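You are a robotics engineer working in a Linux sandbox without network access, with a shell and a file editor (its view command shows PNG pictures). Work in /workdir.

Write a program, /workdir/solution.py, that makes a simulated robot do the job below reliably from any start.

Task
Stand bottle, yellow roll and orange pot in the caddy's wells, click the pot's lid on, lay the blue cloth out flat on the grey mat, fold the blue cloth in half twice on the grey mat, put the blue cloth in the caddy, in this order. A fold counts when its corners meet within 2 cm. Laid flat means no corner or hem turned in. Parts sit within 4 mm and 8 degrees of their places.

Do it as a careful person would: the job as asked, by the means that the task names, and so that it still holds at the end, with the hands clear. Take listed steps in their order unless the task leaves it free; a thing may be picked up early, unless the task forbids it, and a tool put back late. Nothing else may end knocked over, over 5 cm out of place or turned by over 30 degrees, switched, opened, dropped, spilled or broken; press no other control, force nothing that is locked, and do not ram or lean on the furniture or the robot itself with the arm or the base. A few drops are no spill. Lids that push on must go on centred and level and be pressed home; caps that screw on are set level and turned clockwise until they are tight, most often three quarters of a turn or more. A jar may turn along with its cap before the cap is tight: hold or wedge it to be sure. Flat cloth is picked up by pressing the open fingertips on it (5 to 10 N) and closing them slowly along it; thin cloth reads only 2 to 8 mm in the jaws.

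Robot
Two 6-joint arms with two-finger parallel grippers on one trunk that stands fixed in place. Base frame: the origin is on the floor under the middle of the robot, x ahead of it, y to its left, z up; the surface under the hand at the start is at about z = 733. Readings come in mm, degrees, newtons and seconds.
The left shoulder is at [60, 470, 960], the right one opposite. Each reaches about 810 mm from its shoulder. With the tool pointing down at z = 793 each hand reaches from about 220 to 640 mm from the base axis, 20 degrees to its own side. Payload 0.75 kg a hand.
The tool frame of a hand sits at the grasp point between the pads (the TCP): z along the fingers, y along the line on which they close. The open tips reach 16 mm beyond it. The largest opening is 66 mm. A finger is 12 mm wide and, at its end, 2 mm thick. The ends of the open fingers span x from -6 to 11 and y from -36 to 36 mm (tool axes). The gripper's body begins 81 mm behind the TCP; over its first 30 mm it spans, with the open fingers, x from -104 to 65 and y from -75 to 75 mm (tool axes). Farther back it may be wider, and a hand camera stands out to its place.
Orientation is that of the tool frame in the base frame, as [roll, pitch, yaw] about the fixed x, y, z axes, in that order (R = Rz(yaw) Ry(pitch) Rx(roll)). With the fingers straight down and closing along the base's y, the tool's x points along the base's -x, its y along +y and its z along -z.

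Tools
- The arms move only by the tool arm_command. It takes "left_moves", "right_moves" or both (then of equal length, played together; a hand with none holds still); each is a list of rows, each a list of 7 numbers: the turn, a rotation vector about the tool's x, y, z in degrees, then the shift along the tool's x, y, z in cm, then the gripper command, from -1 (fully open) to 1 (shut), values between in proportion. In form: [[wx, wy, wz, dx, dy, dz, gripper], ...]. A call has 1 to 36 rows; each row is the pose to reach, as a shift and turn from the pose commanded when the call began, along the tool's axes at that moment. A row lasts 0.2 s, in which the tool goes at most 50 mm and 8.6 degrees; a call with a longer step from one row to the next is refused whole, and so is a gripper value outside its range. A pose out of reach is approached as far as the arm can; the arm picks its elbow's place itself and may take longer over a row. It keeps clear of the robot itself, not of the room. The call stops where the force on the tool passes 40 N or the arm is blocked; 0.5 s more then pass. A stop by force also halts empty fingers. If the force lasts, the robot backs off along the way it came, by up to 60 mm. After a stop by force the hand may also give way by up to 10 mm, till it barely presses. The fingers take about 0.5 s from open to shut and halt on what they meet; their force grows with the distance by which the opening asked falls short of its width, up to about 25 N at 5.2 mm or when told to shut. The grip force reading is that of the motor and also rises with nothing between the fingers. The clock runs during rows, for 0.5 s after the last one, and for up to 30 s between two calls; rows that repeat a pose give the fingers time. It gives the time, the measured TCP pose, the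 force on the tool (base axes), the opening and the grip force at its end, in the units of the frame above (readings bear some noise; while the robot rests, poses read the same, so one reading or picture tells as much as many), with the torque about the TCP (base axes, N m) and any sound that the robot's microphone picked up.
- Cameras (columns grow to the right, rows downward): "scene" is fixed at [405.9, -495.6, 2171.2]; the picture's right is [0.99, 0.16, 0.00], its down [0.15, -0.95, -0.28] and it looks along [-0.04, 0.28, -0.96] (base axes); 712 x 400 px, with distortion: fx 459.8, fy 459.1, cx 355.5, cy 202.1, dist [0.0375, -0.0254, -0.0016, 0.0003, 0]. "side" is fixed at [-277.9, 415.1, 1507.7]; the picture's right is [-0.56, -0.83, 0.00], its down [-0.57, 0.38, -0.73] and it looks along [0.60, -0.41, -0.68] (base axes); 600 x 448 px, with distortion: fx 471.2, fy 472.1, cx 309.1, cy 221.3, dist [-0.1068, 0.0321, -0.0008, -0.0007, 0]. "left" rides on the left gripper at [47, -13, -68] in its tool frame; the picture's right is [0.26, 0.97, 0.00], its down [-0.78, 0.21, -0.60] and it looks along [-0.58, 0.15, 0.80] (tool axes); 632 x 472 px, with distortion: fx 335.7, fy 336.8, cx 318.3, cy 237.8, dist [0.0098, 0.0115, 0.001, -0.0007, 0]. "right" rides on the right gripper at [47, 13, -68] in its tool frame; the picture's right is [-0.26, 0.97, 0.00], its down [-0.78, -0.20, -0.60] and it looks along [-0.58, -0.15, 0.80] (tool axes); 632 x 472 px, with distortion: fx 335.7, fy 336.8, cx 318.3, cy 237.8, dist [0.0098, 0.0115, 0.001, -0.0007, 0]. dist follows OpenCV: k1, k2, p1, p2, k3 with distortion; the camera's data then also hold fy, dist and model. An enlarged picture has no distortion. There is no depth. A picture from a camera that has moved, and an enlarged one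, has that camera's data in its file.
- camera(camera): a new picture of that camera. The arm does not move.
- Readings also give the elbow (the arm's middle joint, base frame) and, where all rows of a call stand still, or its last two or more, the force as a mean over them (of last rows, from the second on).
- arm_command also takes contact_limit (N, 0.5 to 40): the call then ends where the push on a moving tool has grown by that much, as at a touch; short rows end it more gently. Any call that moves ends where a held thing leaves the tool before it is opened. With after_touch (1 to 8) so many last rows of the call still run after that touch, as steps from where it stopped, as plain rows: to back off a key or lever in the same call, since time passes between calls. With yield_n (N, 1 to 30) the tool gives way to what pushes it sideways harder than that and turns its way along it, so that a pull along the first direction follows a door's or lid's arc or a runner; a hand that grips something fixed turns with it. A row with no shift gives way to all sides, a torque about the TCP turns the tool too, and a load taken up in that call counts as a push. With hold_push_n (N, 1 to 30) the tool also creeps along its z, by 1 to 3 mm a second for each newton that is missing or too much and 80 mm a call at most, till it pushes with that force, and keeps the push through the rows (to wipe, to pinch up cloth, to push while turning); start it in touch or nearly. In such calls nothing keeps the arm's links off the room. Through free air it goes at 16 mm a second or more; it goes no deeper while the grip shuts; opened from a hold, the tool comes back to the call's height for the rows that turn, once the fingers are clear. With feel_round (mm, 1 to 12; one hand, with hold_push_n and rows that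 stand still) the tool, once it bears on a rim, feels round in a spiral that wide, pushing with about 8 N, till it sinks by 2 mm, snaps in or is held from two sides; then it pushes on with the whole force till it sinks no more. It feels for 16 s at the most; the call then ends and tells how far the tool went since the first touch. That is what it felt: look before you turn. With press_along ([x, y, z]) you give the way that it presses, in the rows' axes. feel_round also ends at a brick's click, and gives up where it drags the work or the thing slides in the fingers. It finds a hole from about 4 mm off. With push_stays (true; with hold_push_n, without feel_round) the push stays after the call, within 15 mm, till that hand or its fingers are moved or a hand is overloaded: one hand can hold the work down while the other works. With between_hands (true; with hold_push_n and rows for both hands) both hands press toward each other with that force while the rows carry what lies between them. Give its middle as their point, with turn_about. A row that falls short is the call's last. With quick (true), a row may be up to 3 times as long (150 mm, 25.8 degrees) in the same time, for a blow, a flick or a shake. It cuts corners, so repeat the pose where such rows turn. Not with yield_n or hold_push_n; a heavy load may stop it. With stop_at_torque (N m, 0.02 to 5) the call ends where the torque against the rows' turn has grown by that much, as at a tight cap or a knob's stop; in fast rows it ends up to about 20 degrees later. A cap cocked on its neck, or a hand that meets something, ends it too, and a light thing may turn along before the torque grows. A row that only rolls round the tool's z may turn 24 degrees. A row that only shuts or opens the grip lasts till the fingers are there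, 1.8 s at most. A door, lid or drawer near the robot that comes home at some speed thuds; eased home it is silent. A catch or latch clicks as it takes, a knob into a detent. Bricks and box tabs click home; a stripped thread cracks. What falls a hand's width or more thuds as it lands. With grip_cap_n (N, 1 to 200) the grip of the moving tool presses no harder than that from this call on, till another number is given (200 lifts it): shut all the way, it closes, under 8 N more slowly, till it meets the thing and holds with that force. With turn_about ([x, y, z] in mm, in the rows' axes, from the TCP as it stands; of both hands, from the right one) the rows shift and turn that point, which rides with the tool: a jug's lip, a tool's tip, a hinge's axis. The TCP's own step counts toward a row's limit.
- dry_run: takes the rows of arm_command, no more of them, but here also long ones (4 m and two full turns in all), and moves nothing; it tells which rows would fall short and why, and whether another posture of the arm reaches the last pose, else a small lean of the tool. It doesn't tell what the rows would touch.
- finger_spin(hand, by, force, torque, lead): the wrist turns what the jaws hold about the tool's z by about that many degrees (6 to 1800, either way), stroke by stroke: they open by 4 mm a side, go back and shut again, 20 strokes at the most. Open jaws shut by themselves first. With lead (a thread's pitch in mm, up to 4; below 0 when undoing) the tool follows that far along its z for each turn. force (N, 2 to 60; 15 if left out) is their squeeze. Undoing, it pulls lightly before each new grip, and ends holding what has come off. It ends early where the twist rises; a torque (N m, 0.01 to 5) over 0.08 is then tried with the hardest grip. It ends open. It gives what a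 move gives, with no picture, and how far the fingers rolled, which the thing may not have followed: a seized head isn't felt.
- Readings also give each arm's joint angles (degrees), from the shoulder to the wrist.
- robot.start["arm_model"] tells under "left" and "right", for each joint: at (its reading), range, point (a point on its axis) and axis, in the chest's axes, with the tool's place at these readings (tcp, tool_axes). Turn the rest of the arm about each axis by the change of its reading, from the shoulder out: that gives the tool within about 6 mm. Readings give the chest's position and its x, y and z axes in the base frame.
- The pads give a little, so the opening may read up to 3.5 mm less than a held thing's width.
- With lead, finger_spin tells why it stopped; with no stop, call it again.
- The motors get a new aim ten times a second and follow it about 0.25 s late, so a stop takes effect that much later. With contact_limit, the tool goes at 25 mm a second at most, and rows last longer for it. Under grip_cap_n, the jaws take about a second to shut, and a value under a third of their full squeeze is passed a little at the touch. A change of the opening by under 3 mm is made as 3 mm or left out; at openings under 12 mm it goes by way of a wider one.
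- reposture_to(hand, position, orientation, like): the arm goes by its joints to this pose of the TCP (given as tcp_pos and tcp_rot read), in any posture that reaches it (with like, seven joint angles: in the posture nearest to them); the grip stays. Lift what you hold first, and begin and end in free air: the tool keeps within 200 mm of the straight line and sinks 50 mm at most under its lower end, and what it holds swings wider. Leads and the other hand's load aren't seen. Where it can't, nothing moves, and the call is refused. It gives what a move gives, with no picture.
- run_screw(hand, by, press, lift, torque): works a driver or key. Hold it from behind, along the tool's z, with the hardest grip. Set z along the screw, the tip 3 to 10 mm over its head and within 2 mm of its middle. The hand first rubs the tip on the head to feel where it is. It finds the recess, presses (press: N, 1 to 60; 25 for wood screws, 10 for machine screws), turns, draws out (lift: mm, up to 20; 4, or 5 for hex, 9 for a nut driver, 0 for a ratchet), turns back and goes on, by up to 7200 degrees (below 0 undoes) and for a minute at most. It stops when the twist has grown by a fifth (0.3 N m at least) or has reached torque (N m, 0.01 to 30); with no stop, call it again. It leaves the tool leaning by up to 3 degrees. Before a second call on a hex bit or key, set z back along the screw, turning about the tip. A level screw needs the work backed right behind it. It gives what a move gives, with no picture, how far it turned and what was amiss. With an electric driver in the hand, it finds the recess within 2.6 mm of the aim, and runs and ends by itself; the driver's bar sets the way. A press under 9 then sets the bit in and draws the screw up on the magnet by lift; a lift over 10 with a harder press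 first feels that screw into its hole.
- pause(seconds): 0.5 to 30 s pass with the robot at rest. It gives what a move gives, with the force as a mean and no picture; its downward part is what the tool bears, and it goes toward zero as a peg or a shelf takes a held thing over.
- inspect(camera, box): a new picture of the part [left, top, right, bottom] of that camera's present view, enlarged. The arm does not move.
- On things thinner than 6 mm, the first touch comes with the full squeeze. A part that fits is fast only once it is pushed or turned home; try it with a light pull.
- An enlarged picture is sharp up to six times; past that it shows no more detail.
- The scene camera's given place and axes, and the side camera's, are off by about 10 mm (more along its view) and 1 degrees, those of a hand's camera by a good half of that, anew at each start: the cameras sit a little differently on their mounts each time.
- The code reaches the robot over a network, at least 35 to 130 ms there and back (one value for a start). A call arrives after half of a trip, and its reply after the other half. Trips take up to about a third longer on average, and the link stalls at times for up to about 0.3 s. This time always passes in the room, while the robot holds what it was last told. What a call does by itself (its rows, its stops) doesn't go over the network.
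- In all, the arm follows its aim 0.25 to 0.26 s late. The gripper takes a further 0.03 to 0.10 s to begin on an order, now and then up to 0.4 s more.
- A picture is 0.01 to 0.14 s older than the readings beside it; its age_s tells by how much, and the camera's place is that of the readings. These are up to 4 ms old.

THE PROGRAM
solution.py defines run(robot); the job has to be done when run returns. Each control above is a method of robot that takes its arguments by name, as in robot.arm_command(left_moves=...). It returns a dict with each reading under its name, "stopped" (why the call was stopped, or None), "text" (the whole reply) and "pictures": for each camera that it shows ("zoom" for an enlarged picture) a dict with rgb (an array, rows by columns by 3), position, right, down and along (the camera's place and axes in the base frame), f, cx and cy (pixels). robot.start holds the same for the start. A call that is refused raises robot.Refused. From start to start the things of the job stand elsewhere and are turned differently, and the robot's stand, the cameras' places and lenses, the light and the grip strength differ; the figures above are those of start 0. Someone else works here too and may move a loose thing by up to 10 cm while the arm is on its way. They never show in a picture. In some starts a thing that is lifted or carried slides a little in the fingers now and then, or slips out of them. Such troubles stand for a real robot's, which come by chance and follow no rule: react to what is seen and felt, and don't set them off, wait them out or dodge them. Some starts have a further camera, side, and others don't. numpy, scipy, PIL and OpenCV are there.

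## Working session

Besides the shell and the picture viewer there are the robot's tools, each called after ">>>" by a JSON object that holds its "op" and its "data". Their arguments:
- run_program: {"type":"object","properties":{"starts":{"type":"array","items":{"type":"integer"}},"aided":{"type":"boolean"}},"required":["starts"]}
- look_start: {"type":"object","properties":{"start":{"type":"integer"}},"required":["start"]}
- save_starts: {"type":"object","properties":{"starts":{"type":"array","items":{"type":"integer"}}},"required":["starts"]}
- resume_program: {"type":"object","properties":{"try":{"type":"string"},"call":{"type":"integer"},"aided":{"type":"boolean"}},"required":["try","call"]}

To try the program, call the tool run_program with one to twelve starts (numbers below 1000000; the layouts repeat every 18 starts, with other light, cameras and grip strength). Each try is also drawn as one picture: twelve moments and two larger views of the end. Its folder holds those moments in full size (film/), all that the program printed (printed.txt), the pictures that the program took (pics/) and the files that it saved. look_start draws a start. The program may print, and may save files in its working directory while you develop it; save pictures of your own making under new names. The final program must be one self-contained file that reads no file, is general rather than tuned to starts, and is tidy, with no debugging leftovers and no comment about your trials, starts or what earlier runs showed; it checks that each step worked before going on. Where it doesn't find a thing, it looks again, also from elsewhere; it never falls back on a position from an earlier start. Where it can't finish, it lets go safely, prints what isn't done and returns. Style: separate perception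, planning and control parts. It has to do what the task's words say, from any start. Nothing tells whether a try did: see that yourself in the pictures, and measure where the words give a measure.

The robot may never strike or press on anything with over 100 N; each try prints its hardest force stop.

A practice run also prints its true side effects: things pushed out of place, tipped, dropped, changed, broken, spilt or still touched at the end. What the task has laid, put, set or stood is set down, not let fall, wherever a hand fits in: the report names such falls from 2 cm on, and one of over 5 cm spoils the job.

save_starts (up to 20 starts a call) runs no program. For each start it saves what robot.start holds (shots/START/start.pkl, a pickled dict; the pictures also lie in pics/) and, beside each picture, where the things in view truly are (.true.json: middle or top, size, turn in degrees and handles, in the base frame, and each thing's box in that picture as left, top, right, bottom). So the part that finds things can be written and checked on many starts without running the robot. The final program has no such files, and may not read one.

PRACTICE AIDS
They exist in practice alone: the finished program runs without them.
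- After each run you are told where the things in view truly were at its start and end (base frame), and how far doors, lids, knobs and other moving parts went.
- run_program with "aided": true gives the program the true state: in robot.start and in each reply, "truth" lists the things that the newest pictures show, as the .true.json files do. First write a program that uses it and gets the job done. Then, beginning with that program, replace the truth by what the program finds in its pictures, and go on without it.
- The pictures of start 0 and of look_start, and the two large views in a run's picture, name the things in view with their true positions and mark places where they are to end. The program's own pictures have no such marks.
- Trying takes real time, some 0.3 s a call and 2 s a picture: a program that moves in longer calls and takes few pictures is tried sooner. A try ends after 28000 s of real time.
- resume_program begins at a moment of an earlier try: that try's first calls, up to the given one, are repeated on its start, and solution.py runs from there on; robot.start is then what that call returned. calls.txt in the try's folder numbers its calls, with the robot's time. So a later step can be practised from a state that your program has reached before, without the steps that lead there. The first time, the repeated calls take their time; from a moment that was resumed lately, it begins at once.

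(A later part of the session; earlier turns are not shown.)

```bash
cd /workdir; cat src/80_cloth*
```

```text
# =============================================================================
# Control: holding the cloth
# =============================================================================

class ClothHands:
    """Pinching, carrying, stretching and letting go of the cloth."""

    PRESS = 8.0
    TWO_LAYERS = 2.2

    def __init__(self, rig):
        self.rig = rig

    @staticmethod
    def holds(arm):
        return arm.aim_opening < 1 and arm.opening > 0.8

    def _pinch(self, pinches):
        rig = self.rig
        rig.play({p.arm: [(p.arm.aim, p.jaws.opening)] for p in pinches})
        rig.touch_down({p.arm: p.pose() for p in pinches}, self.PRESS)
        for rows in (9, 4, 4):
            tracks = {p.arm: [(p.closing_pose(width), width) for width in np.linspace(p.arm.opening, 0, rows + 1)[1:]]
                      for p in pinches}
            if rig.play(tracks, hold_push_n=self.PRESS):
                break
        rig.lift_off({p.arm: p.pose(CLOTH_Z + 32, 0) for p in pinches})

    def _left_behind(self, pinch):
        """Whether a lower layer still lies where the jaws have swept the hem away."""
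        return pinch.jaws.loose and cloth_share(self.rig.hand_view(pinch.arm), pinch.jaws.swept()) > 0.4

    def pinch(self, pinches, attempts=3):
        """Take hold with each hand; where one of them can't, all let go."""
        self.rig.travel({p.arm: p.pose(CLOTH_Z + 40) for p in pinches}, height=880, opening=pinches[0].jaws.opening)
        for _ in range(attempts):
            empty = [p for p in pinches if not self.holds(p.arm)]
            self._pinch(empty)
            for p in empty:
                if not self.holds(p.arm):
                    p.jaws = p.jaws.wider()
                elif self._left_behind(p):
                    self.put_back(p, 8.0)
            if all(self.holds(p.arm) for p in pinches):
                return True
        for p in pinches:
            if self.holds(p.arm):
                self.put_back(p)
        return False

    def put_back(self, pinch, further=0.0):
        self.rig.go(pinch.arm, shifted(pinch.pose(CLOTH_Z + 4, 0), at_height(further * pinch.jaws.way, 0)),
                    speed=60, pressing=True)
        self.release([pinch.arm], -pinch.jaws.way)

    def carry(self, stops, speed=150.0, **options):
        """Go through stops that give a pose for each arm; whether the hands still hold the cloth."""
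        arms = list(stops[0])
        if not self.rig.move({arm: [stop[arm] for stop in stops] for arm in arms}, speed=speed, rest=1, **options):
            self.rig.move(stops[-1], speed=speed, rest=1, **options)
        return all(map(self.holds, arms))

    def stretch(self, bar, middle, z, way, longest):
        """Draw the hands apart till the cloth holds them back, and leave the bar just that long."""
        rig, step, reached = self.rig, 7.0, None
        while bar.length < longest and all(map(self.holds, bar.arms)):
            bar.length += step
            rig.move(bar.poses(middle, z, way), speed=60, rest=1, pressing=True)
            before, reached = reached, norm(rig.left.tips - rig.right.tips)
            if before is not None and reached - before < 0.45 * step:
                bar.length = reached - 1.0
                break

    def release(self, arms, along, sweep=SWEEP):
        """Open so that the held hem falls on along the way, then lift the fingers off."""
        steps = ((0.1, 0, 8), (0.25, 0, 16), (0.5, 0, 30), (0.5, 0, 30), (0.8, 3, 30), (1, 14, 30), (1, 45, 40))
        self.rig.play({arm: [(within_reach(arm, shifted(arm.aim, at_height(out * sweep * along, up))), width)
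                             for out, up, width in steps] for arm in arms}, pressing=True)

    def lay(self, lay, obstacles):
        """Pinch the cloth, hang it up and lay it down; False if it couldn't be pinched."""
        if not self.pinch(lay.pinches, 2 if len(lay.pinches) == 2 else 1):
            return False
        bar = Bar(lay.pinches, obstacles, None if len(lay.pinches) == 2 else lay.pinches[0].yaw + 150)
        half_turned = bar.way + wrap(lay.way - bar.way) / 2
        self.carry([bar.poses(bar.middle, 880, bar.way), bar.poses((bar.middle + lay.start) / 2, lay.top, half_turned),
                    bar.poses(lay.start, lay.top, lay.way)], speed=200)
        self.stretch(bar, lay.start, lay.top, lay.way, lay.longest)
        self.carry(lay.stops(bar), pressing=True)
        self.release(bar.arms, lay.along)
        return True

    def stow(self, lay, obstacles):
        """Pinch the folded cloth, carry it over all that stands in the caddy and lay it down; whether it stayed in the hand."""
        if not self.pinch(lay.pinches):
            return False
        bar = Bar(lay.pinches, obstacles, lay.first_way)
        high = obstacles.top(np.linspace(bar.middle, lay.start, 12), 100).max() + lay.drop + 25
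        held = self.carry([bar.poses(bar.middle + 40 * heading(bar.way + 180), MAT_Z + 60, bar.way), bar.poses(bar.middle, high, bar.way),
                           bar.poses(lay.start, high, lay.way)], speed=120)
        if held:
            self.carry(lay.stops(bar), speed=80, pressing=True)
        self.release(bar.arms, lay.along, 8.0)
        return held

    def turn(self, turn):
        """Slide the cloth round under the shut fingertips."""
        rig, shares = self.rig, np.linspace(0, 1, 25)
        rig.travel(turn.poses(0, CLOTH_Z + 40), height=880, opening=0)
        rig.touch_down(turn.poses(0, CLOTH_Z + 2), 3.0)
        stops = [turn.poses(share, CLOTH_Z + 7) for share in shares[1:]]
        rig.play({arm: [(stop[arm], 0) for stop in stops] for arm in stops[0]}, hold_push_n=3.0)
        rig.lift_off({arm: shifted(arm.aim, 50 * UP) for arm in stops[0]})


# =============================================================================
# Control: spreading, folding and stowing the cloth
# =============================================================================

class ClothWork:
    def __init__(self, rig, table):
        self.rig, self.table, self.mat, self.hands = rig, table, table.mat, ClothHands(rig)

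    def look(self):
        """With the arms out of the way, find the cloth and the caddy."""
        rig, mat = self.rig, self.mat
        park(rig)
        self.table.cloth_posts = []
        low, high = np.array([205, mat.centre[1] - 330]), mat.centre + (MAT_SIDE / 2 + WALL_BEYOND_MAT, 480)
        for camera in rig.fixed_views:
            cloth = find_cloth(self.table.zone_view((low, high), camera), low, high)
            if cloth:
                return self._sight(cloth.outline.min(0) - 30, cloth.outline.max(0) + 30, camera) or cloth
        raise Failure("the cloth was not found")

    def _sight(self, low, high, camera="scene"):
        view = self.rig.close_up(box_points((low[0], high[0]), (low[1], high[1]), (CLOTH_Z, CLOTH_Z), 1000), camera)
        return find_cloth(view, low, high)

    def spread(self, turns=30):
        planner = SpreadPlanner(self.rig.arms, self.mat)
        nearly = 0
        for _ in range(turns):
            cloth = self.look()
            if cloth.spread > 0.93:
                if is_flat(Quad(cloth), min(nearly / 3, 1.0)) and is_on_mat(cloth, self.mat):
                    return Quad(cloth)
                nearly += 1
            obstacles = self.table.obstacles()
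            lay = planner.plan(cloth, obstacles)
            planner.note(lay, self.hands.lay(lay, obstacles))
        raise Failure("the cloth could not be laid flat")

    def _follow(self, fold, bar):
        """Let the fold's target follow the corners that the hands' cameras see; how far they have gone."""
        offsets = np.array([find_corner(self.rig.hand_view(arm), fold.target[end], heading(fold.way), fold.outward(end))
                            for end, arm in enumerate(bar.arms)])
        fold.follow(offsets)
        return np.nan_to_num(offsets)

    def _fold(self, fold):
        """Make the fold, lifting it off and laying it anew while it drags the lower layer along; whether it came out even."""
        hands = self.hands
        if not hands.pinch(fold.pinches):
            return False
        bar = Bar(fold.pinches, self.table.obstacles())
        hands.carry(fold.drawing_stops(bar), speed=90)
        around = np.concatenate([fold.target + 50 * fold.across, fold.target - 75 * fold.across])
        cloth = self._sight(around.min(0) - 35, around.max(0) + 35)
        if cloth:
            fold.aim_again(cloth)
        for again in range(4):
            if again:
                hands.carry(fold.arch_stops(bar)[-2::-1], speed=100, pressing=True)
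            hands.carry(fold.arch_stops(bar)[:-1], speed=100, pressing=True)
            aside = self._follow(fold, bar)[fold.end, 1]
            hands.carry(fold.arch_stops(bar)[-1:], speed=60, pressing=True)
            dragged = self._follow(fold, bar)[:, 0]
            if dragged.mean() < 4 and abs(aside) < 6:
                break
            fold.lifts += 0.6 * max(dragged.mean(), 0)
        hands.release(bar.arms, heading(fold.way))
        return dragged.max() < 8

    def _folded(self, sides):
        quad = Quad(self.look())
        return quad if is_folded(quad, sides) else None

    def fold_twice(self, quad):
        """Fold the flat cloth in half, turn it and fold it again; the outline of the folded cloth if all came out even."""
        arms, end = self.rig.arms, uncovered_end(quad)
        first = Fold(quad, 1, end, self.mat)
        quad = first.plan(arms, self.table.obstacles()) and self._fold(first) and self._folded((HALF_SIDE, CLOTH_SIDE))
        turn = quad and plan_turn(arms, quad, end, self.mat, self.table.obstacles())
        if not turn:
            return None
        self.hands.turn(turn)
        quad = self._folded((CLOTH_SIDE, HALF_SIDE))
        second = quad and Fold(quad, 2, end, self.mat)
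        if not (second and second.plan(arms, self.table.obstacles()) and self._fold(second)):
            return None
        return self._folded((HALF_SIDE, HALF_SIDE))

    def stow(self, quad):
        obstacles = self.table.obstacles()
        lay = plan_stowing(self.rig.right, quad, self.table.caddy, obstacles)
        return bool(lay) and self.hands.stow(lay, obstacles)
```

```bash
cd /workdir; cat src/30_cloth_sight* src/50_control* src/60_setup*
```

```text
# =============================================================================
# Perception: the cloth's outline
# =============================================================================

CLOTH_SIDE = 293.0
CLOTH_Z = 735.0


class Corner:
    """A point of an outline, with the ways that the outline goes on from it."""

    def __init__(self, index, point, ahead, behind):
        self.index, self.point = index, point
        self.angle = (bearing(behind) - bearing(ahead)) % 360
        self.inward = heading(bearing(ahead) + self.angle / 2)


class Cloth:
    """The cloth as it shows from above: its outline runs anticlockwise, a point every mm."""

    def __init__(self, outline):
        closed = np.concatenate([outline, outline[:1]])
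        gone = np.concatenate([[0], np.cumsum(np.linalg.norm(np.diff(closed, axis=0), axis=1))])
        self.outline = np.stack([np.interp(np.arange(0, gone[-1]), gone, closed[:, k]) for k in (0, 1)], 1)
        moments = cv2.moments(self.outline.astype(np.float32))
        self.centre = np.array([moments["m10"], moments["m01"]]) / moments["m00"]
        self.spread = moments["m00"] / CLOTH_SIDE ** 2

    def depth(self, xy):
        """How far the point lies inside the outline."""
        return cv2.pointPolygonTest(self.outline.astype(np.float32), (float(xy[0]), float(xy[1])), True)

    def entry(self, xy, way, margin):
        """The point on the line through xy that lies by the margin behind where the line enters the cloth."""
        steps = np.arange(-25.0, 40.0)
        inside = [self.depth(xy + step * way) > 0 for step in steps]
        return xy + (steps[np.argmax(inside)] + margin) * way if any(inside) else xy

    def corner_at(self, index, span=30):
        near = self.outline[(index + np.arange(-span, span + 1)) % len(self.outline)]
        ahead, behind = (unit(part.mean(0) - near[span]) for part in (near[-span // 2:], near[:span // 2]))
        return Corner(index, near[span], ahead, behind)

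    def corners(self, widest=135.0, span=22):
        """The outline's points, sharpest first."""
        ahead, behind = (np.roll(self.outline, shift, 0) - self.outline for shift in (-span, span))
        angles = np.degrees(np.arctan2(*behind.T[::-1]) - np.arctan2(*ahead.T[::-1])) % 360
        angles = ndimage.gaussian_filter1d(angles, 1.5, mode="wrap")
        sharpest = (angles == ndimage.minimum_filter1d(angles, span + 1, mode="wrap")) & (angles < widest)
        return sorted((self.corner_at(index) for index in np.flatnonzero(sharpest)), key=lambda corner: corner.angle)

    def between(self, first, last):
        """The outline from one corner on to another."""
        return np.roll(self.outline, -first.index, 0)[:(last.index - first.index) % len(self.outline) + 1]

    def ends(self):
        """The two points that lie farthest apart, the left one first."""
        some = self.outline[::2]
        gaps = np.linalg.norm(some[:, None] - some, axis=2)
        ends = [self.corner_at(2 * index) for index in np.unravel_index(gaps.argmax(), gaps.shape)]
        return sorted(ends, key=lambda end: -end.point[1])

    def line_near(self, start, end, within):
        """A point and the direction of the straight line that best fits the outline beside a stretch."""
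        along, offsets = unit(end - start), self.outline - start
        beside = (np.abs(offsets @ along - norm(end - start) / 2) < norm(end - start) / 2)
        beside &= np.abs(offsets @ left_of(along)) < within
        if beside.sum() < 10:
            return start, along
        line = cv2.fitLine(self.outline[beside].astype(np.float32), cv2.DIST_HUBER, 1.5, 0.01, 0.01).ravel()
        return line[2:].astype(float), line[:2] * np.sign(line[:2] @ along)


def crossing(first, second):
    (a, along_a), (b, along_b) = first, second
    slant = along_a @ left_of(along_b)
    return a + along_a * ((b - a) @ left_of(along_b)) / slant if abs(slant) > 0.1 else (a + b) / 2


class Quad:
    """Four straight sides fitted to an outline; the corners run anticlockwise from the near right one."""

    def __init__(self, cloth):
        self.cloth = cloth
        box = cv2.boxPoints(cv2.minAreaRect(cloth.outline.astype(np.float32))).astype(float)
        corners = np.array(sorted(box, key=lambda corner: (bearing(corner - box.mean(0)) + 180) % 360))
        self.corners = np.roll(corners, -corners.sum(1).argmin(), 0)
        for within in (45, 25, 15):
            lines = [cloth.line_near(a + 0.12 * (b - a), b + 0.12 * (a - b), within)
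                     for a, b in map(self.side, range(4))]
            self.corners = np.array([crossing(lines[k - 1], lines[k]) for k in range(4)])
        self.corners = np.array([self._sharpened(k) for k in range(4)])
        self.lengths = np.array([norm(b - a) for a, b in map(self.side, range(4))])
        ways = [bearing(b - a) for a, b in map(self.side, range(4))]
        self.skew = max(abs(wrap(ways[k] - ways[k - 1] - 90)) for k in range(4))
        self.blunt = np.array([-cloth.depth(corner) for corner in self.corners])
        self.waviness = max(abs(cloth.depth(point)) for k in range(4) for point in np.linspace(*self.side(k), 21)[2:-2])

    def side(self, k):
        """Side 0 is the right one, 1 the far one, 2 the left one and 3 the near one."""
        return self.corners[k % 4], self.corners[(k + 1) % 4]

    def _sharpened(self, k):
        """The corner where the ends of its two sides would meet, unless a part of it is missing."""
        corner = self.corners[k]
        ways = [unit(self.corners[(k + step) % 4] - corner) for step in (1, -1)]
        nearer = crossing(*[self.cloth.line_near(corner + 22 * way, corner + 75 * way, 15) for way in ways])
        return nearer if norm(nearer - corner) < 9 else corner


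def cloth_field(view):
    """An image that is over 1 on the blue cloth, in light and shade alike."""
    image = balanced(view)
    return (image[..., 2] - image[..., 0]) / (image[..., 2] + 0.04) * (colour_field(view, "blue") > 0.3) / 0.36


def find_corner(view, near, ahead, outward, z=CLOTH_Z):
    """How far a corner's hem lies ahead of the point and its side outward of it; nan for what doesn't show."""
    steps = np.arange(-45.0, 45.0, 0.5)
    pixels = view.project(at_height(near + steps[:, None, None] * ahead + steps[:, None] * outward, z))
    shown = view.shows(pixels)
    blue = ndimage.binary_opening(shown & (sample(cloth_field(view), pixels) > 1), iterations=2)

    def border(blue, shown, start, end):
        last = len(steps) - 1 - blue[::-1].argmax(0)
        bare = shown[np.minimum(last + 4, len(steps) - 1), np.arange(len(steps))] & (last < len(steps) - 4)
        good = blue.any(0) & bare & (steps > start) & (steps < end)
        return float(np.median(steps[last[good]])) if good.sum() > 6 else np.nan

    side = border(blue.T, shown.T, -12, 12)
    hem = border(blue, shown, np.nan_to_num(side) - 40, np.nan_to_num(side) - 6)
    return np.array([hem, border(blue.T, shown.T, hem - 13, hem - 3)])


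def cloth_share(view, points):
    """The share of the points that the picture shows on blue cloth."""
    pixels = view.project(points)
    shown = view.shows(pixels)
    return float((sample(cloth_field(view), pixels)[shown] > 1).mean()) if shown.any() else 0.0


def find_cloth(view, low, high, z=CLOTH_Z):
    """The largest blue patch of the part of the plan, or None."""
    plan, grid = plan_image(view, cloth_field(view), low, high, 1.0, z)
    patches, count = ndimage.label(ndimage.binary_opening(plan > 1, iterations=2))
    sizes = np.bincount(patches.ravel(), minlength=2)[1:]
    if sizes.max() < 0.08 * CLOTH_SIDE ** 2:
        return None
    patch = ndimage.binary_dilation(patches == sizes.argmax() + 1, iterations=3, mask=plan > 1)
    fine = cv2.resize(cv2.GaussianBlur(patch.astype(np.float32), (0, 0), 1.0), None, fx=3, fy=3)
    contours = cv2.findContours((fine > 0.45).astype(np.uint8), cv2.RETR_EXTERNAL, cv2.CHAIN_APPROX_NONE)[0]
    outline = grid[0, 0] + (max(contours, key=len)[:, 0, ::-1] - 1) / 3
    outline = ndimage.gaussian_filter1d(outline, 2.0, axis=0, mode="wrap")
    return Cloth(outline if cv2.contourArea(outline.astype(np.float32), True) > 0 else outline[::-1])


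# =============================================================================
# Control: arms and cameras
# =============================================================================

class Arm:
    """What is known of one arm: its model, its last readings and what it was last told."""

    def __init__(self, name, start):
        self.name, self.side = name, 1 if name == "left" else -1
        chest = frame(start["chest position"], np.array(start["chest axes"], float).T)
        self.kinematics = Kinematics(start["arm_model"][name], chest)
        self.read(start)
        self.start_afresh(self.read_pose)
        self.aim_opening = min(self.opening, FULL_OPENING)
        self.mount = inverse(self.read_pose) @ given_pose(start["pictures"][name])

    def read(self, reply):
        axes = Rotation.from_euler("xyz", reply[self.name + "_tcp_rot"], degrees=True).as_matrix()
        self.read_pose = frame(reply[self.name + "_tcp_pos"], axes)
        self.joints = np.array(reply[self.name + "_joint angles"], float)[Kinematics.JOINTS]
        self.opening = float(reply[self.name + "_gripper_width"])
        self.force = np.array(reply.get(self.name + "_mean force", reply[self.name + "_wrist_force"]), float)

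    @property
    def pose(self):
        return self.kinematics.true_pose(self.read_pose, self.joints)

    @property
    def position(self):
        return self.pose[:3, 3]

    @property
    def tips(self):
        return apply(self.pose, TIPS)

    def start_afresh(self, command):
        """The motors have been given a new aim by something else than rows."""
        self.command, self.aim = command, self.pose
        self.drive, self.bias = np.zeros(6), np.zeros(6)

    def next_command(self, pose):
        """The command that takes the tool on to the pose, each joint led by what friction holds it back."""
        solve = self.kinematics.solve
        self.drive = np.clip(self.drive + wrap(solve(pose) - solve(self.aim)) / 0.12, -1, 1)
        self.aim = pose
        lever = norm(self.kinematics.shoulder_to_wrist(pose)[:2])
        friction = np.array([0.24, 0.08 + 0.001 * lever, 0.3, 0.12, 0.04, 0.26])
        return self.kinematics.motor_pose(pose, self.drive * friction + self.bias)

    def learn_sag(self):
        """In free air, what the tool lacks of its aim is added to the commands to come."""
        error = wrap(self.kinematics.solve(self.aim) - self.kinematics.solve(self.pose))
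        self.bias, self.aim = np.clip(self.bias + error, -2.5, 2.5), self.pose

    def forget_creep(self):
        """In free air again, after the tool has crept on by itself to keep up a push."""
        self.aim, self.bias = self.pose, np.zeros(6)
        self.command = self.next_command(self.aim)

    def between(self, start, end, share):
        """A pose on the straight way, turning the way that keeps the wrist within its range."""
        (yaw0, lean0), (yaw1, lean1) = yaw_and_lean(start), yaw_and_lean(end)
        yaw0, yaw1 = (self.unwound(yaw, pose) for yaw, pose in ((yaw0, start), (yaw1, end)))
        return hand_pose(start[:3, 3] + share * (end[:3, 3] - start[:3, 3]),
                         yaw0 + share * (yaw1 - yaw0), lean0 + share * (lean1 - lean0))

    def unwound(self, yaw, pose):
        azimuth = self.kinematics.azimuth(pose[:3, 3] - self.kinematics.hand * pose[:3, 2])
        return azimuth + wrap(yaw - azimuth)


class Rig:
    """The robot's controls, in true poses of the base frame."""

    ROWS = 36

    def __init__(self, robot):
        self.robot = robot
        self.left, self.right = Arm("left", robot.start), Arm("right", robot.start)
        self.arms = (self.left, self.right)
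        self.fixed_views = {name: View(picture) for name, picture in robot.start["pictures"].items()
                            if name in ("scene", "side")}
        self.heard = ""

    def other(self, arm):
        return self.right if arm is self.left else self.left

    def _take(self, reply):
        self.reply = reply
        self.heard += " ".join(line for line in reply["text"].lower().splitlines() if line.startswith("heard"))
        for arm in self.arms:
            arm.read(reply)
        return reply

    def play(self, tracks, pressing=False, **options):
        """Play rows of (pose, opening) for each arm; False if the robot cut them short."""
        rows = self._within_row_limits({arm: [(arm.next_command(pose), opening) for pose, opening in track]
                                        for arm, track in tracks.items()})
        for first in range(0, len(next(iter(rows.values()))), self.ROWS):
            moves = {}
            for arm, commands in rows.items():
                part = commands[first:first + self.ROWS]
                moves[arm.name + "_moves"] = [self._row(arm.command, *row) for row in part]
                arm.command, arm.aim_opening = part[-1]
            reply = self._take(self.robot.arm_command(**moves, **options))
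            if reply["stopped"] or "out of reach" in reply["text"]:
                for arm in tracks:
                    arm.start_afresh(arm.read_pose)
                return False
        if not pressing and "hold_push_n" not in options:
            for arm in tracks:
                arm.learn_sag()
        return True

    @staticmethod
    def _within_row_limits(rows):
        short = {arm: [] for arm in rows}
        for k in range(len(next(iter(rows.values())))):
            steps = {arm: (rows[arm][k - 1][0] if k else arm.command, *rows[arm][k]) for arm in rows}
            count = max(1, math.ceil(max(max(np.divide(pose_gap(a, b), (48.0, 8.3))) for a, b, _ in steps.values())))
            for arm, (a, b, opening) in steps.items():
                short[arm] += [(blend(a, b, (n + 1) / count), opening) for n in range(count)]
        return short

    def reposture(self, arm, pose):
        """Go to the pose by the joints, ending elbow up with the wrist unflipped."""
        command = arm.kinematics.motor_pose(pose)
        like = np.insert(arm.kinematics.solve(pose), 2, 0.0)
        angles = Rotation.from_matrix(command[:3, :3]).as_euler("xyz", degrees=True)
        self._take(self.robot.reposture_to(hand=arm.name, position=command[:3, 3].tolist(),
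                                           orientation=angles.tolist(), like=like.tolist()))
        arm.start_afresh(command)

    @staticmethod
    def _row(origin, command, opening):
        step = inverse(origin) @ command
        grip = float(np.clip(1 - 2 * opening / FULL_OPENING, -1, 1))
        return [*map(float, rotation_vector(step[:3, :3])), *map(float, step[:3, 3] / 10), grip]

    def move(self, ways, speed=200.0, opening=None, rest=0, **options):
        """Move arms together along straight lines through equally many poses each."""
        ways = {arm: [arm.aim] + (way if isinstance(way, list) else [way]) for arm, way in ways.items()}
        tracks = {arm: [] for arm in ways}
        for leg in range(len(next(iter(ways.values()))) - 1):
            rows = 0
            for arm, way in ways.items():
                start, end = way[leg], way[leg + 1]
                quarters = [arm.between(start, end, share) for share in np.linspace(0, 1, 5)]
                distance, angle = 4 * np.max([pose_gap(a, b) for a, b in zip(quarters, quarters[1:])], 0)
                rows = max(rows, math.ceil(distance / (0.2 * speed) - 1e-6), math.ceil(angle / 7.0 - 1e-3))
            for arm, way in ways.items():
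                width = arm.aim_opening if opening is None else opening
                tracks[arm] += [(arm.between(way[leg], way[leg + 1], (k + 1) / rows), width) for k in range(rows)]
        for arm, way in ways.items():
            tracks[arm] += [(way[-1], arm.aim_opening if opening is None else opening)] * (rest + (not tracks[arm]))
        return self.play(tracks, **options)

    def settle(self, goals, tolerance=1.0, tries=4):
        """Work off what friction and sag leave between the tools and their goals."""
        for _ in range(tries):
            ways = {arm: goal for arm, goal in goals.items()
                    if max(np.divide(pose_gap(arm.pose, goal), (1.0, 0.6))) > tolerance}
            if not ways or not self.move(ways, speed=60, rest=2):
                break

    def go(self, arm, way, tolerance=None, **options):
        done = self.move({arm: way}, **options)
        if done and tolerance:
            self.settle({arm: way[-1] if isinstance(way, list) else way}, tolerance)
        return done

    def travel(self, goals, height=905.0, **options):
        """Take the tools to their goals over the top of all that stands on the table."""
        ways = {}
        for arm, goal in goals.items():
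            ends = [within_reach(arm, shifted(pose, UP * max(0.0, height - pose[2, 3]))) for pose in (arm.aim, goal)]
            ways[arm] = ends + [goal]
        return self.move(ways, **options)

    def touch_down(self, poses, push):
        """Set the fingertips on the work where the poses have them, and press."""
        hover = {arm: shifted(pose, 16 * UP) for arm, pose in poses.items()}
        self.move(hover, rest=1)
        self.settle(hover, 1.5)
        self.move({arm: shifted(pose, 5 * UP) for arm, pose in poses.items()}, speed=40, pressing=True)
        self.play({arm: [(arm.aim, arm.aim_opening)] * 8 for arm in poses}, hold_push_n=push)

    def lift_off(self, poses):
        """End a push by going to the poses."""
        self.move(poses, speed=60, rest=1, pressing=True)
        for arm in poses:
            arm.forget_creep()

    def set_opening(self, arms, opening, rows=1, **options):
        """Bring the jaws to the opening, over so many rows."""
        return self.play({arm: [(arm.aim, width) for width in np.linspace(arm.aim_opening, opening, rows + 1)[1:]]
                          for arm in arms}, **options)

    def pause(self, seconds):
        self._take(self.robot.pause(seconds=seconds))

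    def hand_view(self, arm):
        view = View(self.robot.camera(camera=arm.name)["pictures"][arm.name], arm.pose @ arm.mount)
        hide_fingers(view, arm.pose, arm.opening)
        return view

    def glimpse(self, arm):
        picture = self.robot.camera(camera=arm.name)["pictures"][arm.name]
        return Glimpse(View(picture), arm.read_pose, arm.joints, arm.opening)

    def overview(self, camera="scene"):
        return View(self.robot.camera(camera=camera)["pictures"][camera], self.fixed_views[camera].pose)

    def close_up(self, points, camera="scene"):
        """An enlarged picture from a fixed camera of the part that holds the points."""
        whole = self.fixed_views[camera]
        pixels = whole.project(points)
        low = np.clip(pixels.min(0) - 3, 0, whole.size - 20)
        high = np.clip(pixels.max(0) + 3, low + 20, whole.size)
        reply = self.robot.inspect(camera=camera, box=[int(v) for v in (*low, *high)])
        return View(reply["pictures"]["zoom"], whole.pose)


# =============================================================================
# Control: getting ready
# =============================================================================

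def park_pose(arm):
    """Folded back over the robot's own stand, out of the fixed cameras' way."""
    return hand_pose([150.0, arm.side * 215.0, 1010.0], -arm.side * 75.0)


def park(rig, arms=None):
    goals = {arm: park_pose(arm) for arm in arms or rig.arms if pose_gap(arm.aim, park_pose(arm))[0] > 30}
    if goals:
        rig.travel(goals)


def gauge_poses(arm, mat):
    """Poses, as varied as the work's, from which the hand's camera sees the mat's edges."""
    poses = []
    for x, y, z, yaw, lean, towards in ((-150, 150, 985, 0, 0, 0), (-70, 200, 930, -75, 5, 0),
                                        (-30, 120, 880, -115, 25, -20), (-10, 40, 950, 0, 30, 10),
                                        (-90, 10, 900, 75, 15, -20), (-140, 60, 850, 35, 0, 0)):
        position = at_height(mat.point(x, arm.side * y), z)
        azimuth = arm.kinematics.azimuth(position)
        pose = hand_pose(position, azimuth + arm.side * yaw, lean * heading(azimuth + arm.side * towards))
        while arm.kinematics.slack(pose) < 25:
            pose = shifted(pose, at_height(-10 * heading(azimuth), 0))
        poses.append(pose)
    return poses


def calibrate(rig):
    """Find the mat, and gauge both arms and the fixed cameras on it."""
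    park(rig)
    mat = find_mat(rig.overview())
    if mat is None:
        raise Failure("the grey mat was not found")
    gauges = []
    for arm in rig.arms:
        glimpses = []
        for pose in gauge_poses(arm, mat):
            rig.go(arm, pose, speed=200, opening=FULL_OPENING, rest=2)
            glimpses.append(rig.glimpse(arm))
        park(rig, [arm])
        gauges.append(ArmGauge(arm.kinematics, arm.mount, glimpses))
    mounts, mat, shares = fit_arms(gauges, mat)
    if min(shares) < 0.5:
        raise Failure("the arms could not be gauged on the mat")
    for arm, mount in zip(rig.arms, mounts):
        arm.mount, arm.aim = mount, arm.pose
    for camera, whole in list(rig.fixed_views.items()):
        view = rig.close_up(np.concatenate([mat.corners + d for d in at_height(rectangle(35, 35), 0)]), camera)
        rough = find_mat(view)
        fit = rough and fit_fixed_camera(view, rough, 40.0)
        if fit:
            whole.pose = mat.pose @ inverse(fit[1].pose) @ fit[0]
        elif camera == "scene":
            raise Failure("the scene camera could not be gauged on the mat")
        else:
            del rig.fixed_views[camera]
    return mat
```

```bash
cd /workdir; cat src/40_planning* dev/cw.py dev/e44.py dev/hooks.py cl.sh m2.sh build.py
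```

```text
# =============================================================================
# Planning: room for the hands
# =============================================================================

WALL_BEYOND_MAT = 35.0
# The gripper's rail, the box on its front, its camera and the wrist, in tool axes.
HAND_BOXES = np.array([((-32, 32), (-75, 75), (-115, -78)), ((-126, -32), (-32, 32), (-150, -90)),
                       ((32, 73), (-30, 30), (-100, -56)), ((-45, 45), (-45, 45), (-230, -111))], float)
HAND_BODY = np.concatenate([box_points(*box, 30) for box in HAND_BOXES])


def finger_points(opening):
    return np.array([[x, side * (opening / 2 + y), z] for side in (1, -1)
                     for z, x0, x1, y0, y1 in FINGER_SECTIONS for x in (x0, x1) for y in (y0, y1)])


def room_between(poses):
    """The gap between the bodies of two hands."""
    if len(poses) < 2:
        return np.inf
    points = np.concatenate([apply(inverse(a) @ b, HAND_BODY) for a, b in itertools.permutations(poses)])[:, None]
    return np.linalg.norm(points - np.clip(points, HAND_BOXES[..., 0], HAND_BOXES[..., 1]), axis=2).min()


def trunk_clearance(pose):
    """How far the hand is in front of the room that the robot keeps round its stand."""
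    body = apply(pose, HAND_BODY)
    return (body[:, 0] - 185 + 0.8 * np.maximum(body[:, 2] - 860, 0)).min()


class Obstacles:
    """What stands on the table, as upright posts (x, y, radius, top), and the wall behind it."""

    def __init__(self, mat, posts=()):
        self.mat, self.posts = mat, np.array([(0, 0, 0, 0), *posts], float)

    def clearance(self, points):
        beside = np.linalg.norm(points[:, None, :2] - self.posts[:, :2], axis=2) - self.posts[:, 2]
        return min(np.maximum(beside, points[:, 2:] - self.posts[:, 3]).min(), self.wall_clearance(points))

    def wall_clearance(self, points):
        return MAT_SIDE / 2 + WALL_BEYOND_MAT - self.mat.local(points)[:, 0].max()

    def hand_clearance(self, pose, opening):
        body = apply(pose, HAND_BODY)
        return min(self.clearance(np.concatenate([body, apply(pose, finger_points(opening))])),
                   body[:, 2].min() - MAT_Z)

    def top(self, xy, radius):
        """The highest thing within the radius of each point of the plan."""
        near = np.linalg.norm(xy[..., None, :] - self.posts[:, :2], axis=-1) < self.posts[:, 2] + radius
        return np.where(near, self.posts[:, 3], MAT_Z).max(-1, initial=MAT_Z)

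    def low_way(self, start, goal, radius, leg=45.0):
        """Stops on a way from start to goal that passes over as little as it can, at the heights to clear."""
        share = np.linspace(0, 1, 17)[:, None]
        vias = np.concatenate([[[(start + goal[:2]) / 2]], plan_grid((270, -460), (620, 470), 25).reshape(-1, 1, 2)])
        ways = np.concatenate([start + share[:-1] * (vias - start), vias + share * (goal[:2] - vias)], 1)
        steps = np.linalg.norm(np.diff(ways, axis=1, prepend=ways[:, :1]), axis=2)
        ends = np.minimum(np.linalg.norm(ways - start, axis=2), np.linalg.norm(ways - goal[:2], axis=2))
        tops = np.array([self.top(way, radius + np.minimum(3 + 0.5 * end, 22)[:, None]) for way, end in zip(ways, ends)])
        best = (steps * (1 + (tops - MAT_Z) / 6)).sum(1).argmin()
        gone, tops = np.cumsum(steps[best]), tops[best]
        tops[-1] = max(tops[-1], goal[2])
        stops = np.linspace(0, gone[-1], 2 + int(gone[-1] / leg))
        return np.array([[*(np.interp(stop, gone, ways[best, :, k]) for k in (0, 1)),
                          tops[np.abs(gone - stop) < stops[1] + 5].max()] for stop in stops])

    def free_spot(self, near, radius):
        """The nearest place of the plan where a part stands clear of all else, wholly on the mat or wholly off it."""
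        spots = (near + plan_grid((-200, -200), (201, 201), 8)).reshape(-1, 2)
        local = self.mat.local(spots)
        free = (self.top(spots, radius + 30) == MAT_Z) & (np.abs(np.abs(local).max(1) - MAT_SIDE / 2) > radius + 4)
        free &= (spots[:, 0] > 275) & (local[:, 0] < 120) & (np.abs(local[:, 1]) < 430)
        return spots[(np.linalg.norm(spots - near, axis=1) + 1000 * ~free).argmin()]

    def raised(self, pose, opening, room=8.0):
        """The hand's pose, lifted till the hand clears what stands on the table."""
        wanted = min(room, self.hand_clearance(shifted(pose, 150 * UP), opening) - 0.1)
        while self.hand_clearance(pose, opening) < wanted:
            pose = shifted(pose, 5 * UP)
        return pose


def within_reach(arm, pose, slack=8.0):
    """The pose, drawn towards the shoulder if the arm is too short for it."""
    lack = slack - arm.kinematics.slack(pose)
    return shifted(pose, -max(lack, 0.0) * unit(arm.kinematics.shoulder_to_wrist(pose)))


# =============================================================================
# Planning: taking and placing the round parts
# =============================================================================

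def part_opening(part):
    return min(part.grip_width + 24.0, FULL_OPENING)


def grasp_pose(part, pose, yaw, lean):
    """The hand's pose on the part, leaning by so many degrees along its yaw."""
    hand = hand_pose(apply(pose, part.grip_height * UP), yaw, lean * heading(yaw))
    return shifted(hand, -hand[:3, :3] @ PADS)


def best_yaw(arm, part, foot, lean, obstacles, opening, facing):
    """The cost and the yaw of the roomiest hold on the part standing at foot."""
    azimuth, best = arm.kinematics.azimuth(foot), (np.inf, None)
    for yaw in azimuth + np.arange(-150.0, 151.0, 10.0):
        pose = grasp_pose(part, frame(foot), yaw, lean)
        if arm.kinematics.reaches(pose) and arm.kinematics.reaches(shifted(pose, 40 * UP), 4):
            room = obstacles.hand_clearance(pose, opening)
            cost = 0.4 * max(0.0, 17 - room) ** 2 + 0.03 * abs(yaw - azimuth) + 0.08 * abs(wrap(yaw - facing))
            if room > 2 and cost < best[0]:
                best = (cost, yaw)
    return best


def plan_transfer(arm, part, foot, goal, obstacles, facing=None):
    """The hand's yaw for taking the part, its lean, and its yaw at the goal; None if the arm can't do it."""
    best, broadside = (np.inf, None), bearing(goal - foot) + 90
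    for lean in (0, 6, 12, 18, 25, 32):
        if lean < best[0]:
            taking = best_yaw(arm, part, foot, lean, obstacles, part_opening(part), broadside)
            placing = best_yaw(arm, part, goal, lean, obstacles, part.grip_width + 10,
                               broadside if facing is None else facing)
            if lean + taking[0] + placing[0] < best[0]:
                best = (lean + taking[0] + placing[0], (taking[1], lean, placing[1]))
    return best[1]


def plan_righting(arm, part, pose, obstacles):
    """Yaw and lean for taking a lying part, half way to the lean that will stand it up; None if the arm can't."""
    along = bearing(pose[:2, 2])
    for yaw, lean in ((along, -38), (along + 180, 38), (along, -28), (along + 180, 28)):
        hand = grasp_pose(part, pose, yaw, lean)
        if arm.kinematics.reaches(hand) and obstacles.hand_clearance(hand, part_opening(part)) > 0:
            return yaw, lean, None
    return None


def relay_spot(mat, obstacles):
    """A free place on the mat that both arms reach."""
    spots = np.array([mat.point(x, y) for x, y in plan_grid((-140, -140), (0, 141), 10).reshape(-1, 2)])
    spots = spots[obstacles.top(spots, 75) == MAT_Z]
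    if not len(spots):
        raise Failure("there is no room on the mat to pass a part from hand to hand")
    return at_height(spots[np.linalg.norm(spots - [335, 0], axis=1).argmin()], MAT_Z)


class Hold:
    """A part in a hand."""

    def __init__(self, arm, part, pose):
        self.arm, self.part, self.grip = arm, part, inverse(arm.pose) @ pose
        self.first_grip = self.grip

    @property
    def pose(self):
        return self.arm.pose @ self.grip

    @property
    def foot(self):
        return self.pose[:3, 3]

    @property
    def lost(self):
        return self.arm.opening < 0.4 * self.part.grip_width

    @property
    def loose(self):
        """Whether the part has slid or swung too far to be trusted."""
        swung = math.degrees(math.acos(min(1.0, self.grip[:3, 2] @ self.first_grip[:3, 2])))
        at_pads = [apply(inverse(grip), PADS) for grip in (self.grip, self.first_grip)]
        return swung > 12 or norm(at_pads[0][:2]) > 6 or abs(at_pads[0][2] - at_pads[1][2]) > 8

    def hand_for(self, foot, yaw):
        """The hand's pose that has the part upright with its foot at the point."""
        axes = hand_pose(foot, yaw)[:3, :3]
        axes = swing(axes @ self.grip[:3, 2], UP) @ axes
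        return frame(foot - axes @ self.grip[:3, 3], axes)


def righting_yaw(hold, spot, obstacles):
    """The yaw nearest to the present one at which the hand can stand its part on the spot."""
    arm = hold.arm
    now = yaw_and_lean(arm.aim)[0]
    for turn in sorted(range(-180, 180, 10), key=abs):
        pose = hold.hand_for(spot, now + turn)
        if arm.kinematics.reaches(pose) and obstacles.hand_clearance(pose, arm.opening + 20) > 4:
            return now + turn
    return now


def true_corners(rig, mat):
    c = rig.robot.thing('blue cloth') if rig.robot.truth else None
    if not c: return None, None
    m = [t for t in rig.robot.start['truth'] if t['name'] == 'grey mat'][0]
    return apply(mat.pose @ inverse(plan_pose(m['top'], 0)), c['own_corners']), c['lies_open']
SHOT = {}
def watch_cloth(rig, mat):
    g = globals(); g['print'] = lambda *a: log(rig.robot.n, *a); n = itertools.count(); old = find_cloth
    def fc(view, low, high, *a, **k):
        r = old(view, low, high, *a, **k)
        if high[1] - low[1] > 700 and r: SHOT['wide'] = view; return r
        name = '%03d' % rig.robot.n; save_view(view, 'v_' + name); SHOT['name'] = name
        lo, hi = np.array([215, mat.centre[1]-230]), np.array([mat.centre[0]+225, mat.centre[1]+470]); P = plan_grid(lo, hi, 1.0); im = 0
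        for v in (SHOT.get('wide', view), view):
            px = v.project(at_height(P, 735)).astype(np.float32); part = cv2.remap(v.rgb, px[...,0], px[...,1], cv2.INTER_CUBIC)
            im = np.where(v.inside(px)[..., None], part, im)
        im = np.ascontiguousarray(im[::-1, ::-1, ::-1]).clip(0,255).astype(np.uint8); U = lambda q: (int(hi[1]-q[1]), int(hi[0]-q[0])); SHOT['U'] = U
        C, op = true_corners(rig, mat)
        if C is not None:
            for k_, q in enumerate(C):
                u = U(view.on_plane(view.project(q), 735)); cv2.circle(im, u, 2, (0,0,255), -1); cv2.putText(im, 'ABCD'[k_], (u[0]+4,u[1]-4), 0, .6, (0,0,255), 2)
        if mat.centre[1] > -900 and r is not None and r.outline[:,1].max() < mat.centre[1]+225:
            im = im[:, 245:]; U0 = U; SHOT['U'] = lambda q: (U0(q)[0]-245, U0(q)[1]); im = np.ascontiguousarray(im)
        SHOT['im'] = im; cv2.imwrite('a_' + name + '.png', im)
        t = ''
        if r:
            q = Quad(r); t = 'spread %.2f diam %.0f' % (r.spread, norm(np.subtract(*[e.point for e in r.ends()])))
            if r.spread > .75 or SHOT.get('folding'): t += ' len %s skew %.0f blunt %s wav %.1f c %s' % (q.lengths.round(), q.skew, q.blunt, q.waviness, (q.corners.mean(0)-mat.centre).round())
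        if C is not None and SHOT.get('folding'): t += ' gaps %s' % np.array([norm(a-b) for a, b in itertools.combinations(C, 2)]).round()
        log('LOOK', name, op, t, *([C.astype(int).tolist()] if SHOT.get('folding') and C is not None else []))
        return r
    g['find_cloth'] = fc
    def mark(pinches):
        if 'im' not in SHOT: return
        for p in pinches:
            j = p.jaws; a, b = (SHOT['U'](j.middle(j.opening) + s*j.way*j.opening/2) for s in (1, -1)); cv2.line(SHOT['im'], a, b, (0,255,255) if p.arm.side > 0 else (0,255,0), 2)
        cv2.imwrite('a_' + SHOT['name'] + '.png', SHOT['im'])
    def pn(r, h, ps):
        mark(ps); return ['%s%d y%d l%d -> %.1f %s' % (p.arm.name[0], p.jaws.layers, wrap(p.yaw), p.lean, p.arm.opening, (p.arm.tips - at_height(p.jaws.anchor, CLOTH_Z)).round()) for p in ps]
    wrap_log(None, 'cloth_share', lambda r, v, *a: (save_view(v, 'p_%03d' % rig.robot.n), '%.2f' % r)[1:])
    wrap_log(ClothHands, '_pinch', pn)
    wrap_log(SpreadPlanner, 'plan', lambda r, s, *a: (r.kind, len(r.pinches), r.along.round(), 'stalled', s.stalled))
    wrap_log(ClothHands, 'stretch', lambda r, h, bar, *a: ('%.0f' % bar.length,) if a[-1] else None)
    wrap_log(ClothHands, 'carry', lambda r, h, *a: None if r else ('LOST', rig.left.opening, rig.right.opening))
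def resume(robot, path):
    rig, more = load_state(robot, path); mat = Mat(*more['mat']); table = Table(rig, mat); table.caddy = Caddy(more['caddy'], PARTS)
    watch_cloth(rig, mat); return rig, mat, table, ClothWork(rig, table)
def keep_state(rig, table, name): save_state(rig, name, mat=(table.mat.centre, table.mat.yaw), caddy=table.caddy.pose)
def side_shot(rig, name, pts, cam='side'):
    if cam in rig.fixed_views: save_view(rig.close_up(pts, cam), 'a_%03d' % rig.robot.n + name)
def near_shot(rig, p, r=100, name='s', cam='side'):
    side_shot(rig, name, box_points((p[0]-r,p[0]+r),(p[1]-r,p[1]+r),(max(p[2]-r*1.4,733),p[2]+r/4),1000), cam)
def counter(name):
    p = '/workdir/dev/' + name + '.count'; k = int(open(p).read()) if os.path.exists(p) else 0; open(p, 'w').write(str(k+1)); return k

def hshot(rig, arm, tag=''):
    v = rig.hand_view(arm); cv2.imwrite('a_%03d%s.png' % (rig.robot.n, tag), v.rgb[60:330, 110:530, ::-1].astype(np.uint8))
def tc(work, tag):
    work.rig.robot.camera(camera='scene'); C = true_corners(work.rig, work.mat)[0]; log('   ', tag, C.round().astype(int).tolist())
def quiet_look(work):
    f, SHOT['folding'] = SHOT.get('folding'), 0; q = Quad(work.look()); SHOT['folding'] = f; os.remove('a_%s.png' % SHOT['name']); return q
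def watch_folds(work, shots=1):
    rig = work.rig; old = Fold.aim_again
    def aim(s, cloth):
        was = s.target.copy(); old(s, cloth); log('     aim', (s.target - was).round().tolist(), '->', s.target.round().tolist())
        if shots < 2: os.remove('a_%s.png' % SHOT['name'])
        if shots > 1: near_shot(rig, (rig.left.tips + rig.right.tips) / 2, 170, 'm')
    Fold.aim_again = aim
    wrap_log(None, 'find_corner', lambda r, v, *a: save_view(v, 'c_%03d' % rig.robot.n))
    wrap_log(ClothWork, '_follow', lambda r, w, f, bar: (rig.robot.n, r.tolist(), 'lifts', f.lifts, 'tgt', f.target.round().tolist(), 'tips', [a.tips.round().tolist() for a in bar.arms]))
exec(open('/workdir/dev/cw.py').read())
def tray_shot(work,tag='t'):
    rig=work.rig; c=work.table.caddy.point(TRAY_CENTRE); P=box_points((c[0]-130,c[0]+130),(c[1]-130,c[1]+130),(735,770),1000)
    side_shot(rig,tag,P,'scene'); C=true_corners(rig,work.mat)[0]; log('TRAY',np.array([norm(a-b) for a, b in itertools.combinations(C, 2)]).round(),(apply(inverse(work.table.caddy.pose),C)-(0,-35,0)).round().tolist()); side_shot(rig,tag+'s',P)
def run(robot):
    rig,mat,table,work=resume(robot,'/workdir/runs/035_start2/flat.pkl'); watch_folds(work,0); ob=table.obstacles()
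    pl=SpreadPlanner(rig.arms,mat); pl.cloth,pl.obstacles=quiet_look(work).cloth,ob; pl.stalled=counter('e44')%2; work.hands.lay(pl._by_side(),ob)
    q=Quad(work.look()); SHOT['folding']=1; log('end',uncovered_end(q))
    wrap_log(None,'is_folded',lambda r,*a:None if r else ('REJECTED',)); old=is_folded; globals()['is_folded']=lambda *a:old(*a) or True
    q=work.fold_twice(q) or Quad(work.look()); near_shot(rig,at_height(q.cloth.centre,745),110); keep_state(rig,table,'fold2')
    rel=ClothHands.release
    def release(h,*a): tray_shot(work,'r'); rel(h,*a)
    ClothHands.release=release
    if q.cloth.spread<.35: work.stow(q); park(rig); tray_shot(work)

import pickle, time, os, builtins
np.set_printoptions(precision=1, suppress=True, linewidth=170)
_log = None
def log(*a):
    global _log
    if _log is None: _log = open('log.txt', 'w')
    builtins.print(*a, file=_log, flush=True)
class Spy:
    def __init__(s, robot, start=None):
        s._r = robot; s.start = start or robot.start; s.Refused = robot.Refused; s.truth = robot.start.get('truth'); s.n = 0; s.t0 = time.time(); s.rec = []
    def __getattr__(s, name):
        f = getattr(s._r, name)
        def g(**k):
            r = f(**k); s.n += 1; s.last = r; s.rec.append((name, k, {a: b for a, b in r.items() if a not in ('pictures', 'truth')}))
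            if r.get('truth'): s.truth = r['truth']
            pass
            extra = [l for l in r['text'].splitlines() if name not in ('camera', 'inspect', 'dry_run') and not l.startswith(('time', 'left_', 'right_', 'chest', 'left joints', 'right joints', 'stops so far'))]
            if extra: log('   [text]', s.n, extra)
            return r
        return g
    def thing(s, name):
        t = [t for t in s.truth if t['name'] == name]
        return t[0] if t else None
def save_state(rig, name='state', **more):
    robot, rig.robot = rig.robot, None
    st = dict(arms=[(a.kinematics.joint_offsets, a.kinematics.base_offset, a.mount, a.command, a.aim_opening, a.aim, a.drive, a.bias) for a in rig.arms],
              fixed={k: v.pose for k, v in rig.fixed_views.items()}, start=robot.start, n=robot.n, more=more)
    rig.robot = robot
    pickle.dump(st, open(name + '.pkl', 'wb')); log('saved', name, 'at call', robot.n, 'real', round(time.time() - robot.t0))
def load_state(robot, path):
    st = pickle.load(open(path, 'rb')); now = robot.start
    spy = Spy(robot, st['start']); spy.n = st['n']; rig = Rig(spy)
    for a, v in zip(rig.arms, st['arms']):
        a.kinematics.joint_offsets, a.kinematics.base_offset, a.mount, a.command, a.aim_opening, a.aim, a.drive, a.bias = v
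    for k in list(rig.fixed_views):
        if k in st['fixed']: rig.fixed_views[k].pose = st['fixed'][k]
        else: del rig.fixed_views[k]
    rig.pause(0.5)
    return rig, st['more']
def save_view(view, name):
    cv2.imwrite(name + '.png', view.rgb[..., ::-1].astype(np.uint8))
    pickle.dump({k: v for k, v in view.__dict__.items() if k in ('focal', 'centre', 'distortion', 'pose', 'size', 'hidden')}, open(name + '.view', 'wb'))
def corners(rig, mat):
    """true cloth corners in the program's frame"""
    rig.close_up(at_height(np.array([[230,-300],[720,-300],[720,480],[230,480.]]),733))
    c = rig.robot.thing('blue cloth'); m = [t for t in rig.robot.start['truth'] if t['name'] == 'grey mat'][0]
    return apply(mat.pose @ inverse(plan_pose(m['top'], 0)), c['own_corners']), c['lies_open']
def reach_pose(arm, p, closing, slack=15, prefer=None):
    best = None
    for yaw in (closing - 90, closing + 90):
        for lean in range(0, 46, 3):
            for sg in (1,):
                T = hand_pose(p, yaw, sg * lean * heading(yaw))
                if arm.kinematics.reaches(T, slack):
                    cost = lean + 0.1 * abs(wrap(yaw - (arm.kinematics.azimuth(p) if prefer is None else prefer)))
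                    if best is None or cost < best[0]: best = (cost, T)
def air_pose(arm, p, yaw=None, least=0, slack=15):
    az = arm.kinematics.azimuth(p)
    for lean in range(least, 100, 2):
        T = hand_pose(p, az if yaw is None else yaw, lean * heading(az))
        if arm.kinematics.reaches(T, slack): return T
    raise Failure('no air pose %s' % p)
def tip_pose(T):
    return shifted(T, -TIP_REACH * T[:3, 2])
def st(arm): return (arm.name, 'tip', apply(arm.pose, [0, 0, 16]), 'F', arm.force, 'open', arm.opening)
def pinch(rig, spots, opening=40, depth=9, rows=6, tag=None):
    Ts = {}
    for a, (p, closing) in spots.items():
        T = reach_pose(a, at_height(p, 749), closing); Ts[a] = tip_pose(frame(at_height(p, 733), T[:3, :3]))
    rig.move({a: [shifted(a.aim, UP * max(0, 830 - a.aim[2, 3])), shifted(T, UP * 90), shifted(T, UP * 22)] for a, T in Ts.items()}, opening=opening)
    rig.settle({a: shifted(T, UP * 22) for a, T in Ts.items()}, 1.5)
    rig.move({a: shifted(a.aim, -UP * (22 + depth)) for a, T in Ts.items()}, speed=50)
    for a in Ts:
        log('  pressed', st(a), 'want', spots[a][0], 'lean', norm(yaw_and_lean(Ts[a])[1]))
        if tag: save_view(rig.hand_view(a), tag + '0' + a.name)
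    rig.set_opening(list(Ts), 0, rows=rows)
    rig.move({a: shifted(T, UP * 40) for a, T in Ts.items()}, speed=80)
    for a in Ts:
        log('  lifted', st(a))
        if tag: save_view(rig.hand_view(a), tag + '1' + a.name)
    return Ts
def down_pose(arm, p, yaw=None, slack=15):
    az = arm.kinematics.azimuth(p)
    for lean in range(0, 100, 2):
        T = tip_pose(hand_pose(p, az if yaw is None else yaw, lean * heading(az)))
        if arm.kinematics.reaches(T, slack): return T
    raise Failure('no pose %s' % p)
def shot(rig, mat, name, pad=30):
    save_view(rig.close_up(np.concatenate([mat.corners + d for d in at_height(rectangle(pad, pad), 0)])), name)
def trace(rig, save=True):
    """log prints and fits, and save every hand view"""
    g = globals(); g['print'] = lambda *a: log(rig.robot.n, *a)
    old = rig.hand_view
    def hv(arm):
        v = old(arm)
        if save: save_view(v, 'h%03d' % rig.robot.n)
        return v
    rig.hand_view = hv
def wrap_log(owner, name, fmt):
    g = globals(); old = g[name] if owner is None else getattr(owner, name)
    def f(*a, **k):
        r = old(*a, **k); t = fmt(r, *a)
        if t is not None: log('     .' + name, *t)
        return r
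    if owner is None: g[name] = f
    else: setattr(owner, name, f)
for d in $(ls -d /workdir/runs/* | tail -${1:-1}); do echo $d; sed -e "s/diam [0-9]* len/len/; s/\.\([] ,]\)/\1/g; s/\.0\([],]\)/\1/g; s/, /,/g; s/  */ /g" $d/log.txt | grep -v "${X:-^$}" | cut -c1-${W:-200}; tail -3 $d/printed.txt | cut -c1-200; done
# montage of the a*.png of the last N runs
python3 /workdir/montage.py /workdir/pics/m.png ${2:-4} ${3:-400} $(for d in $(ls -d /workdir/runs/* | tail -${1:-1}); do ls $d/${P:-a}*.png; done)
import glob,sys
src=''.join(open(f).read() for f in sorted(glob.glob('/workdir/src/*.py')))
open('/workdir/dev/sol.py','w').write(src)
if len(sys.argv)>1:
    src+=open('/workdir/dev/hooks.py').read()+open(sys.argv[1]).read()
open('/workdir/solution.py','w').write(src.rstrip()+'\n')
```

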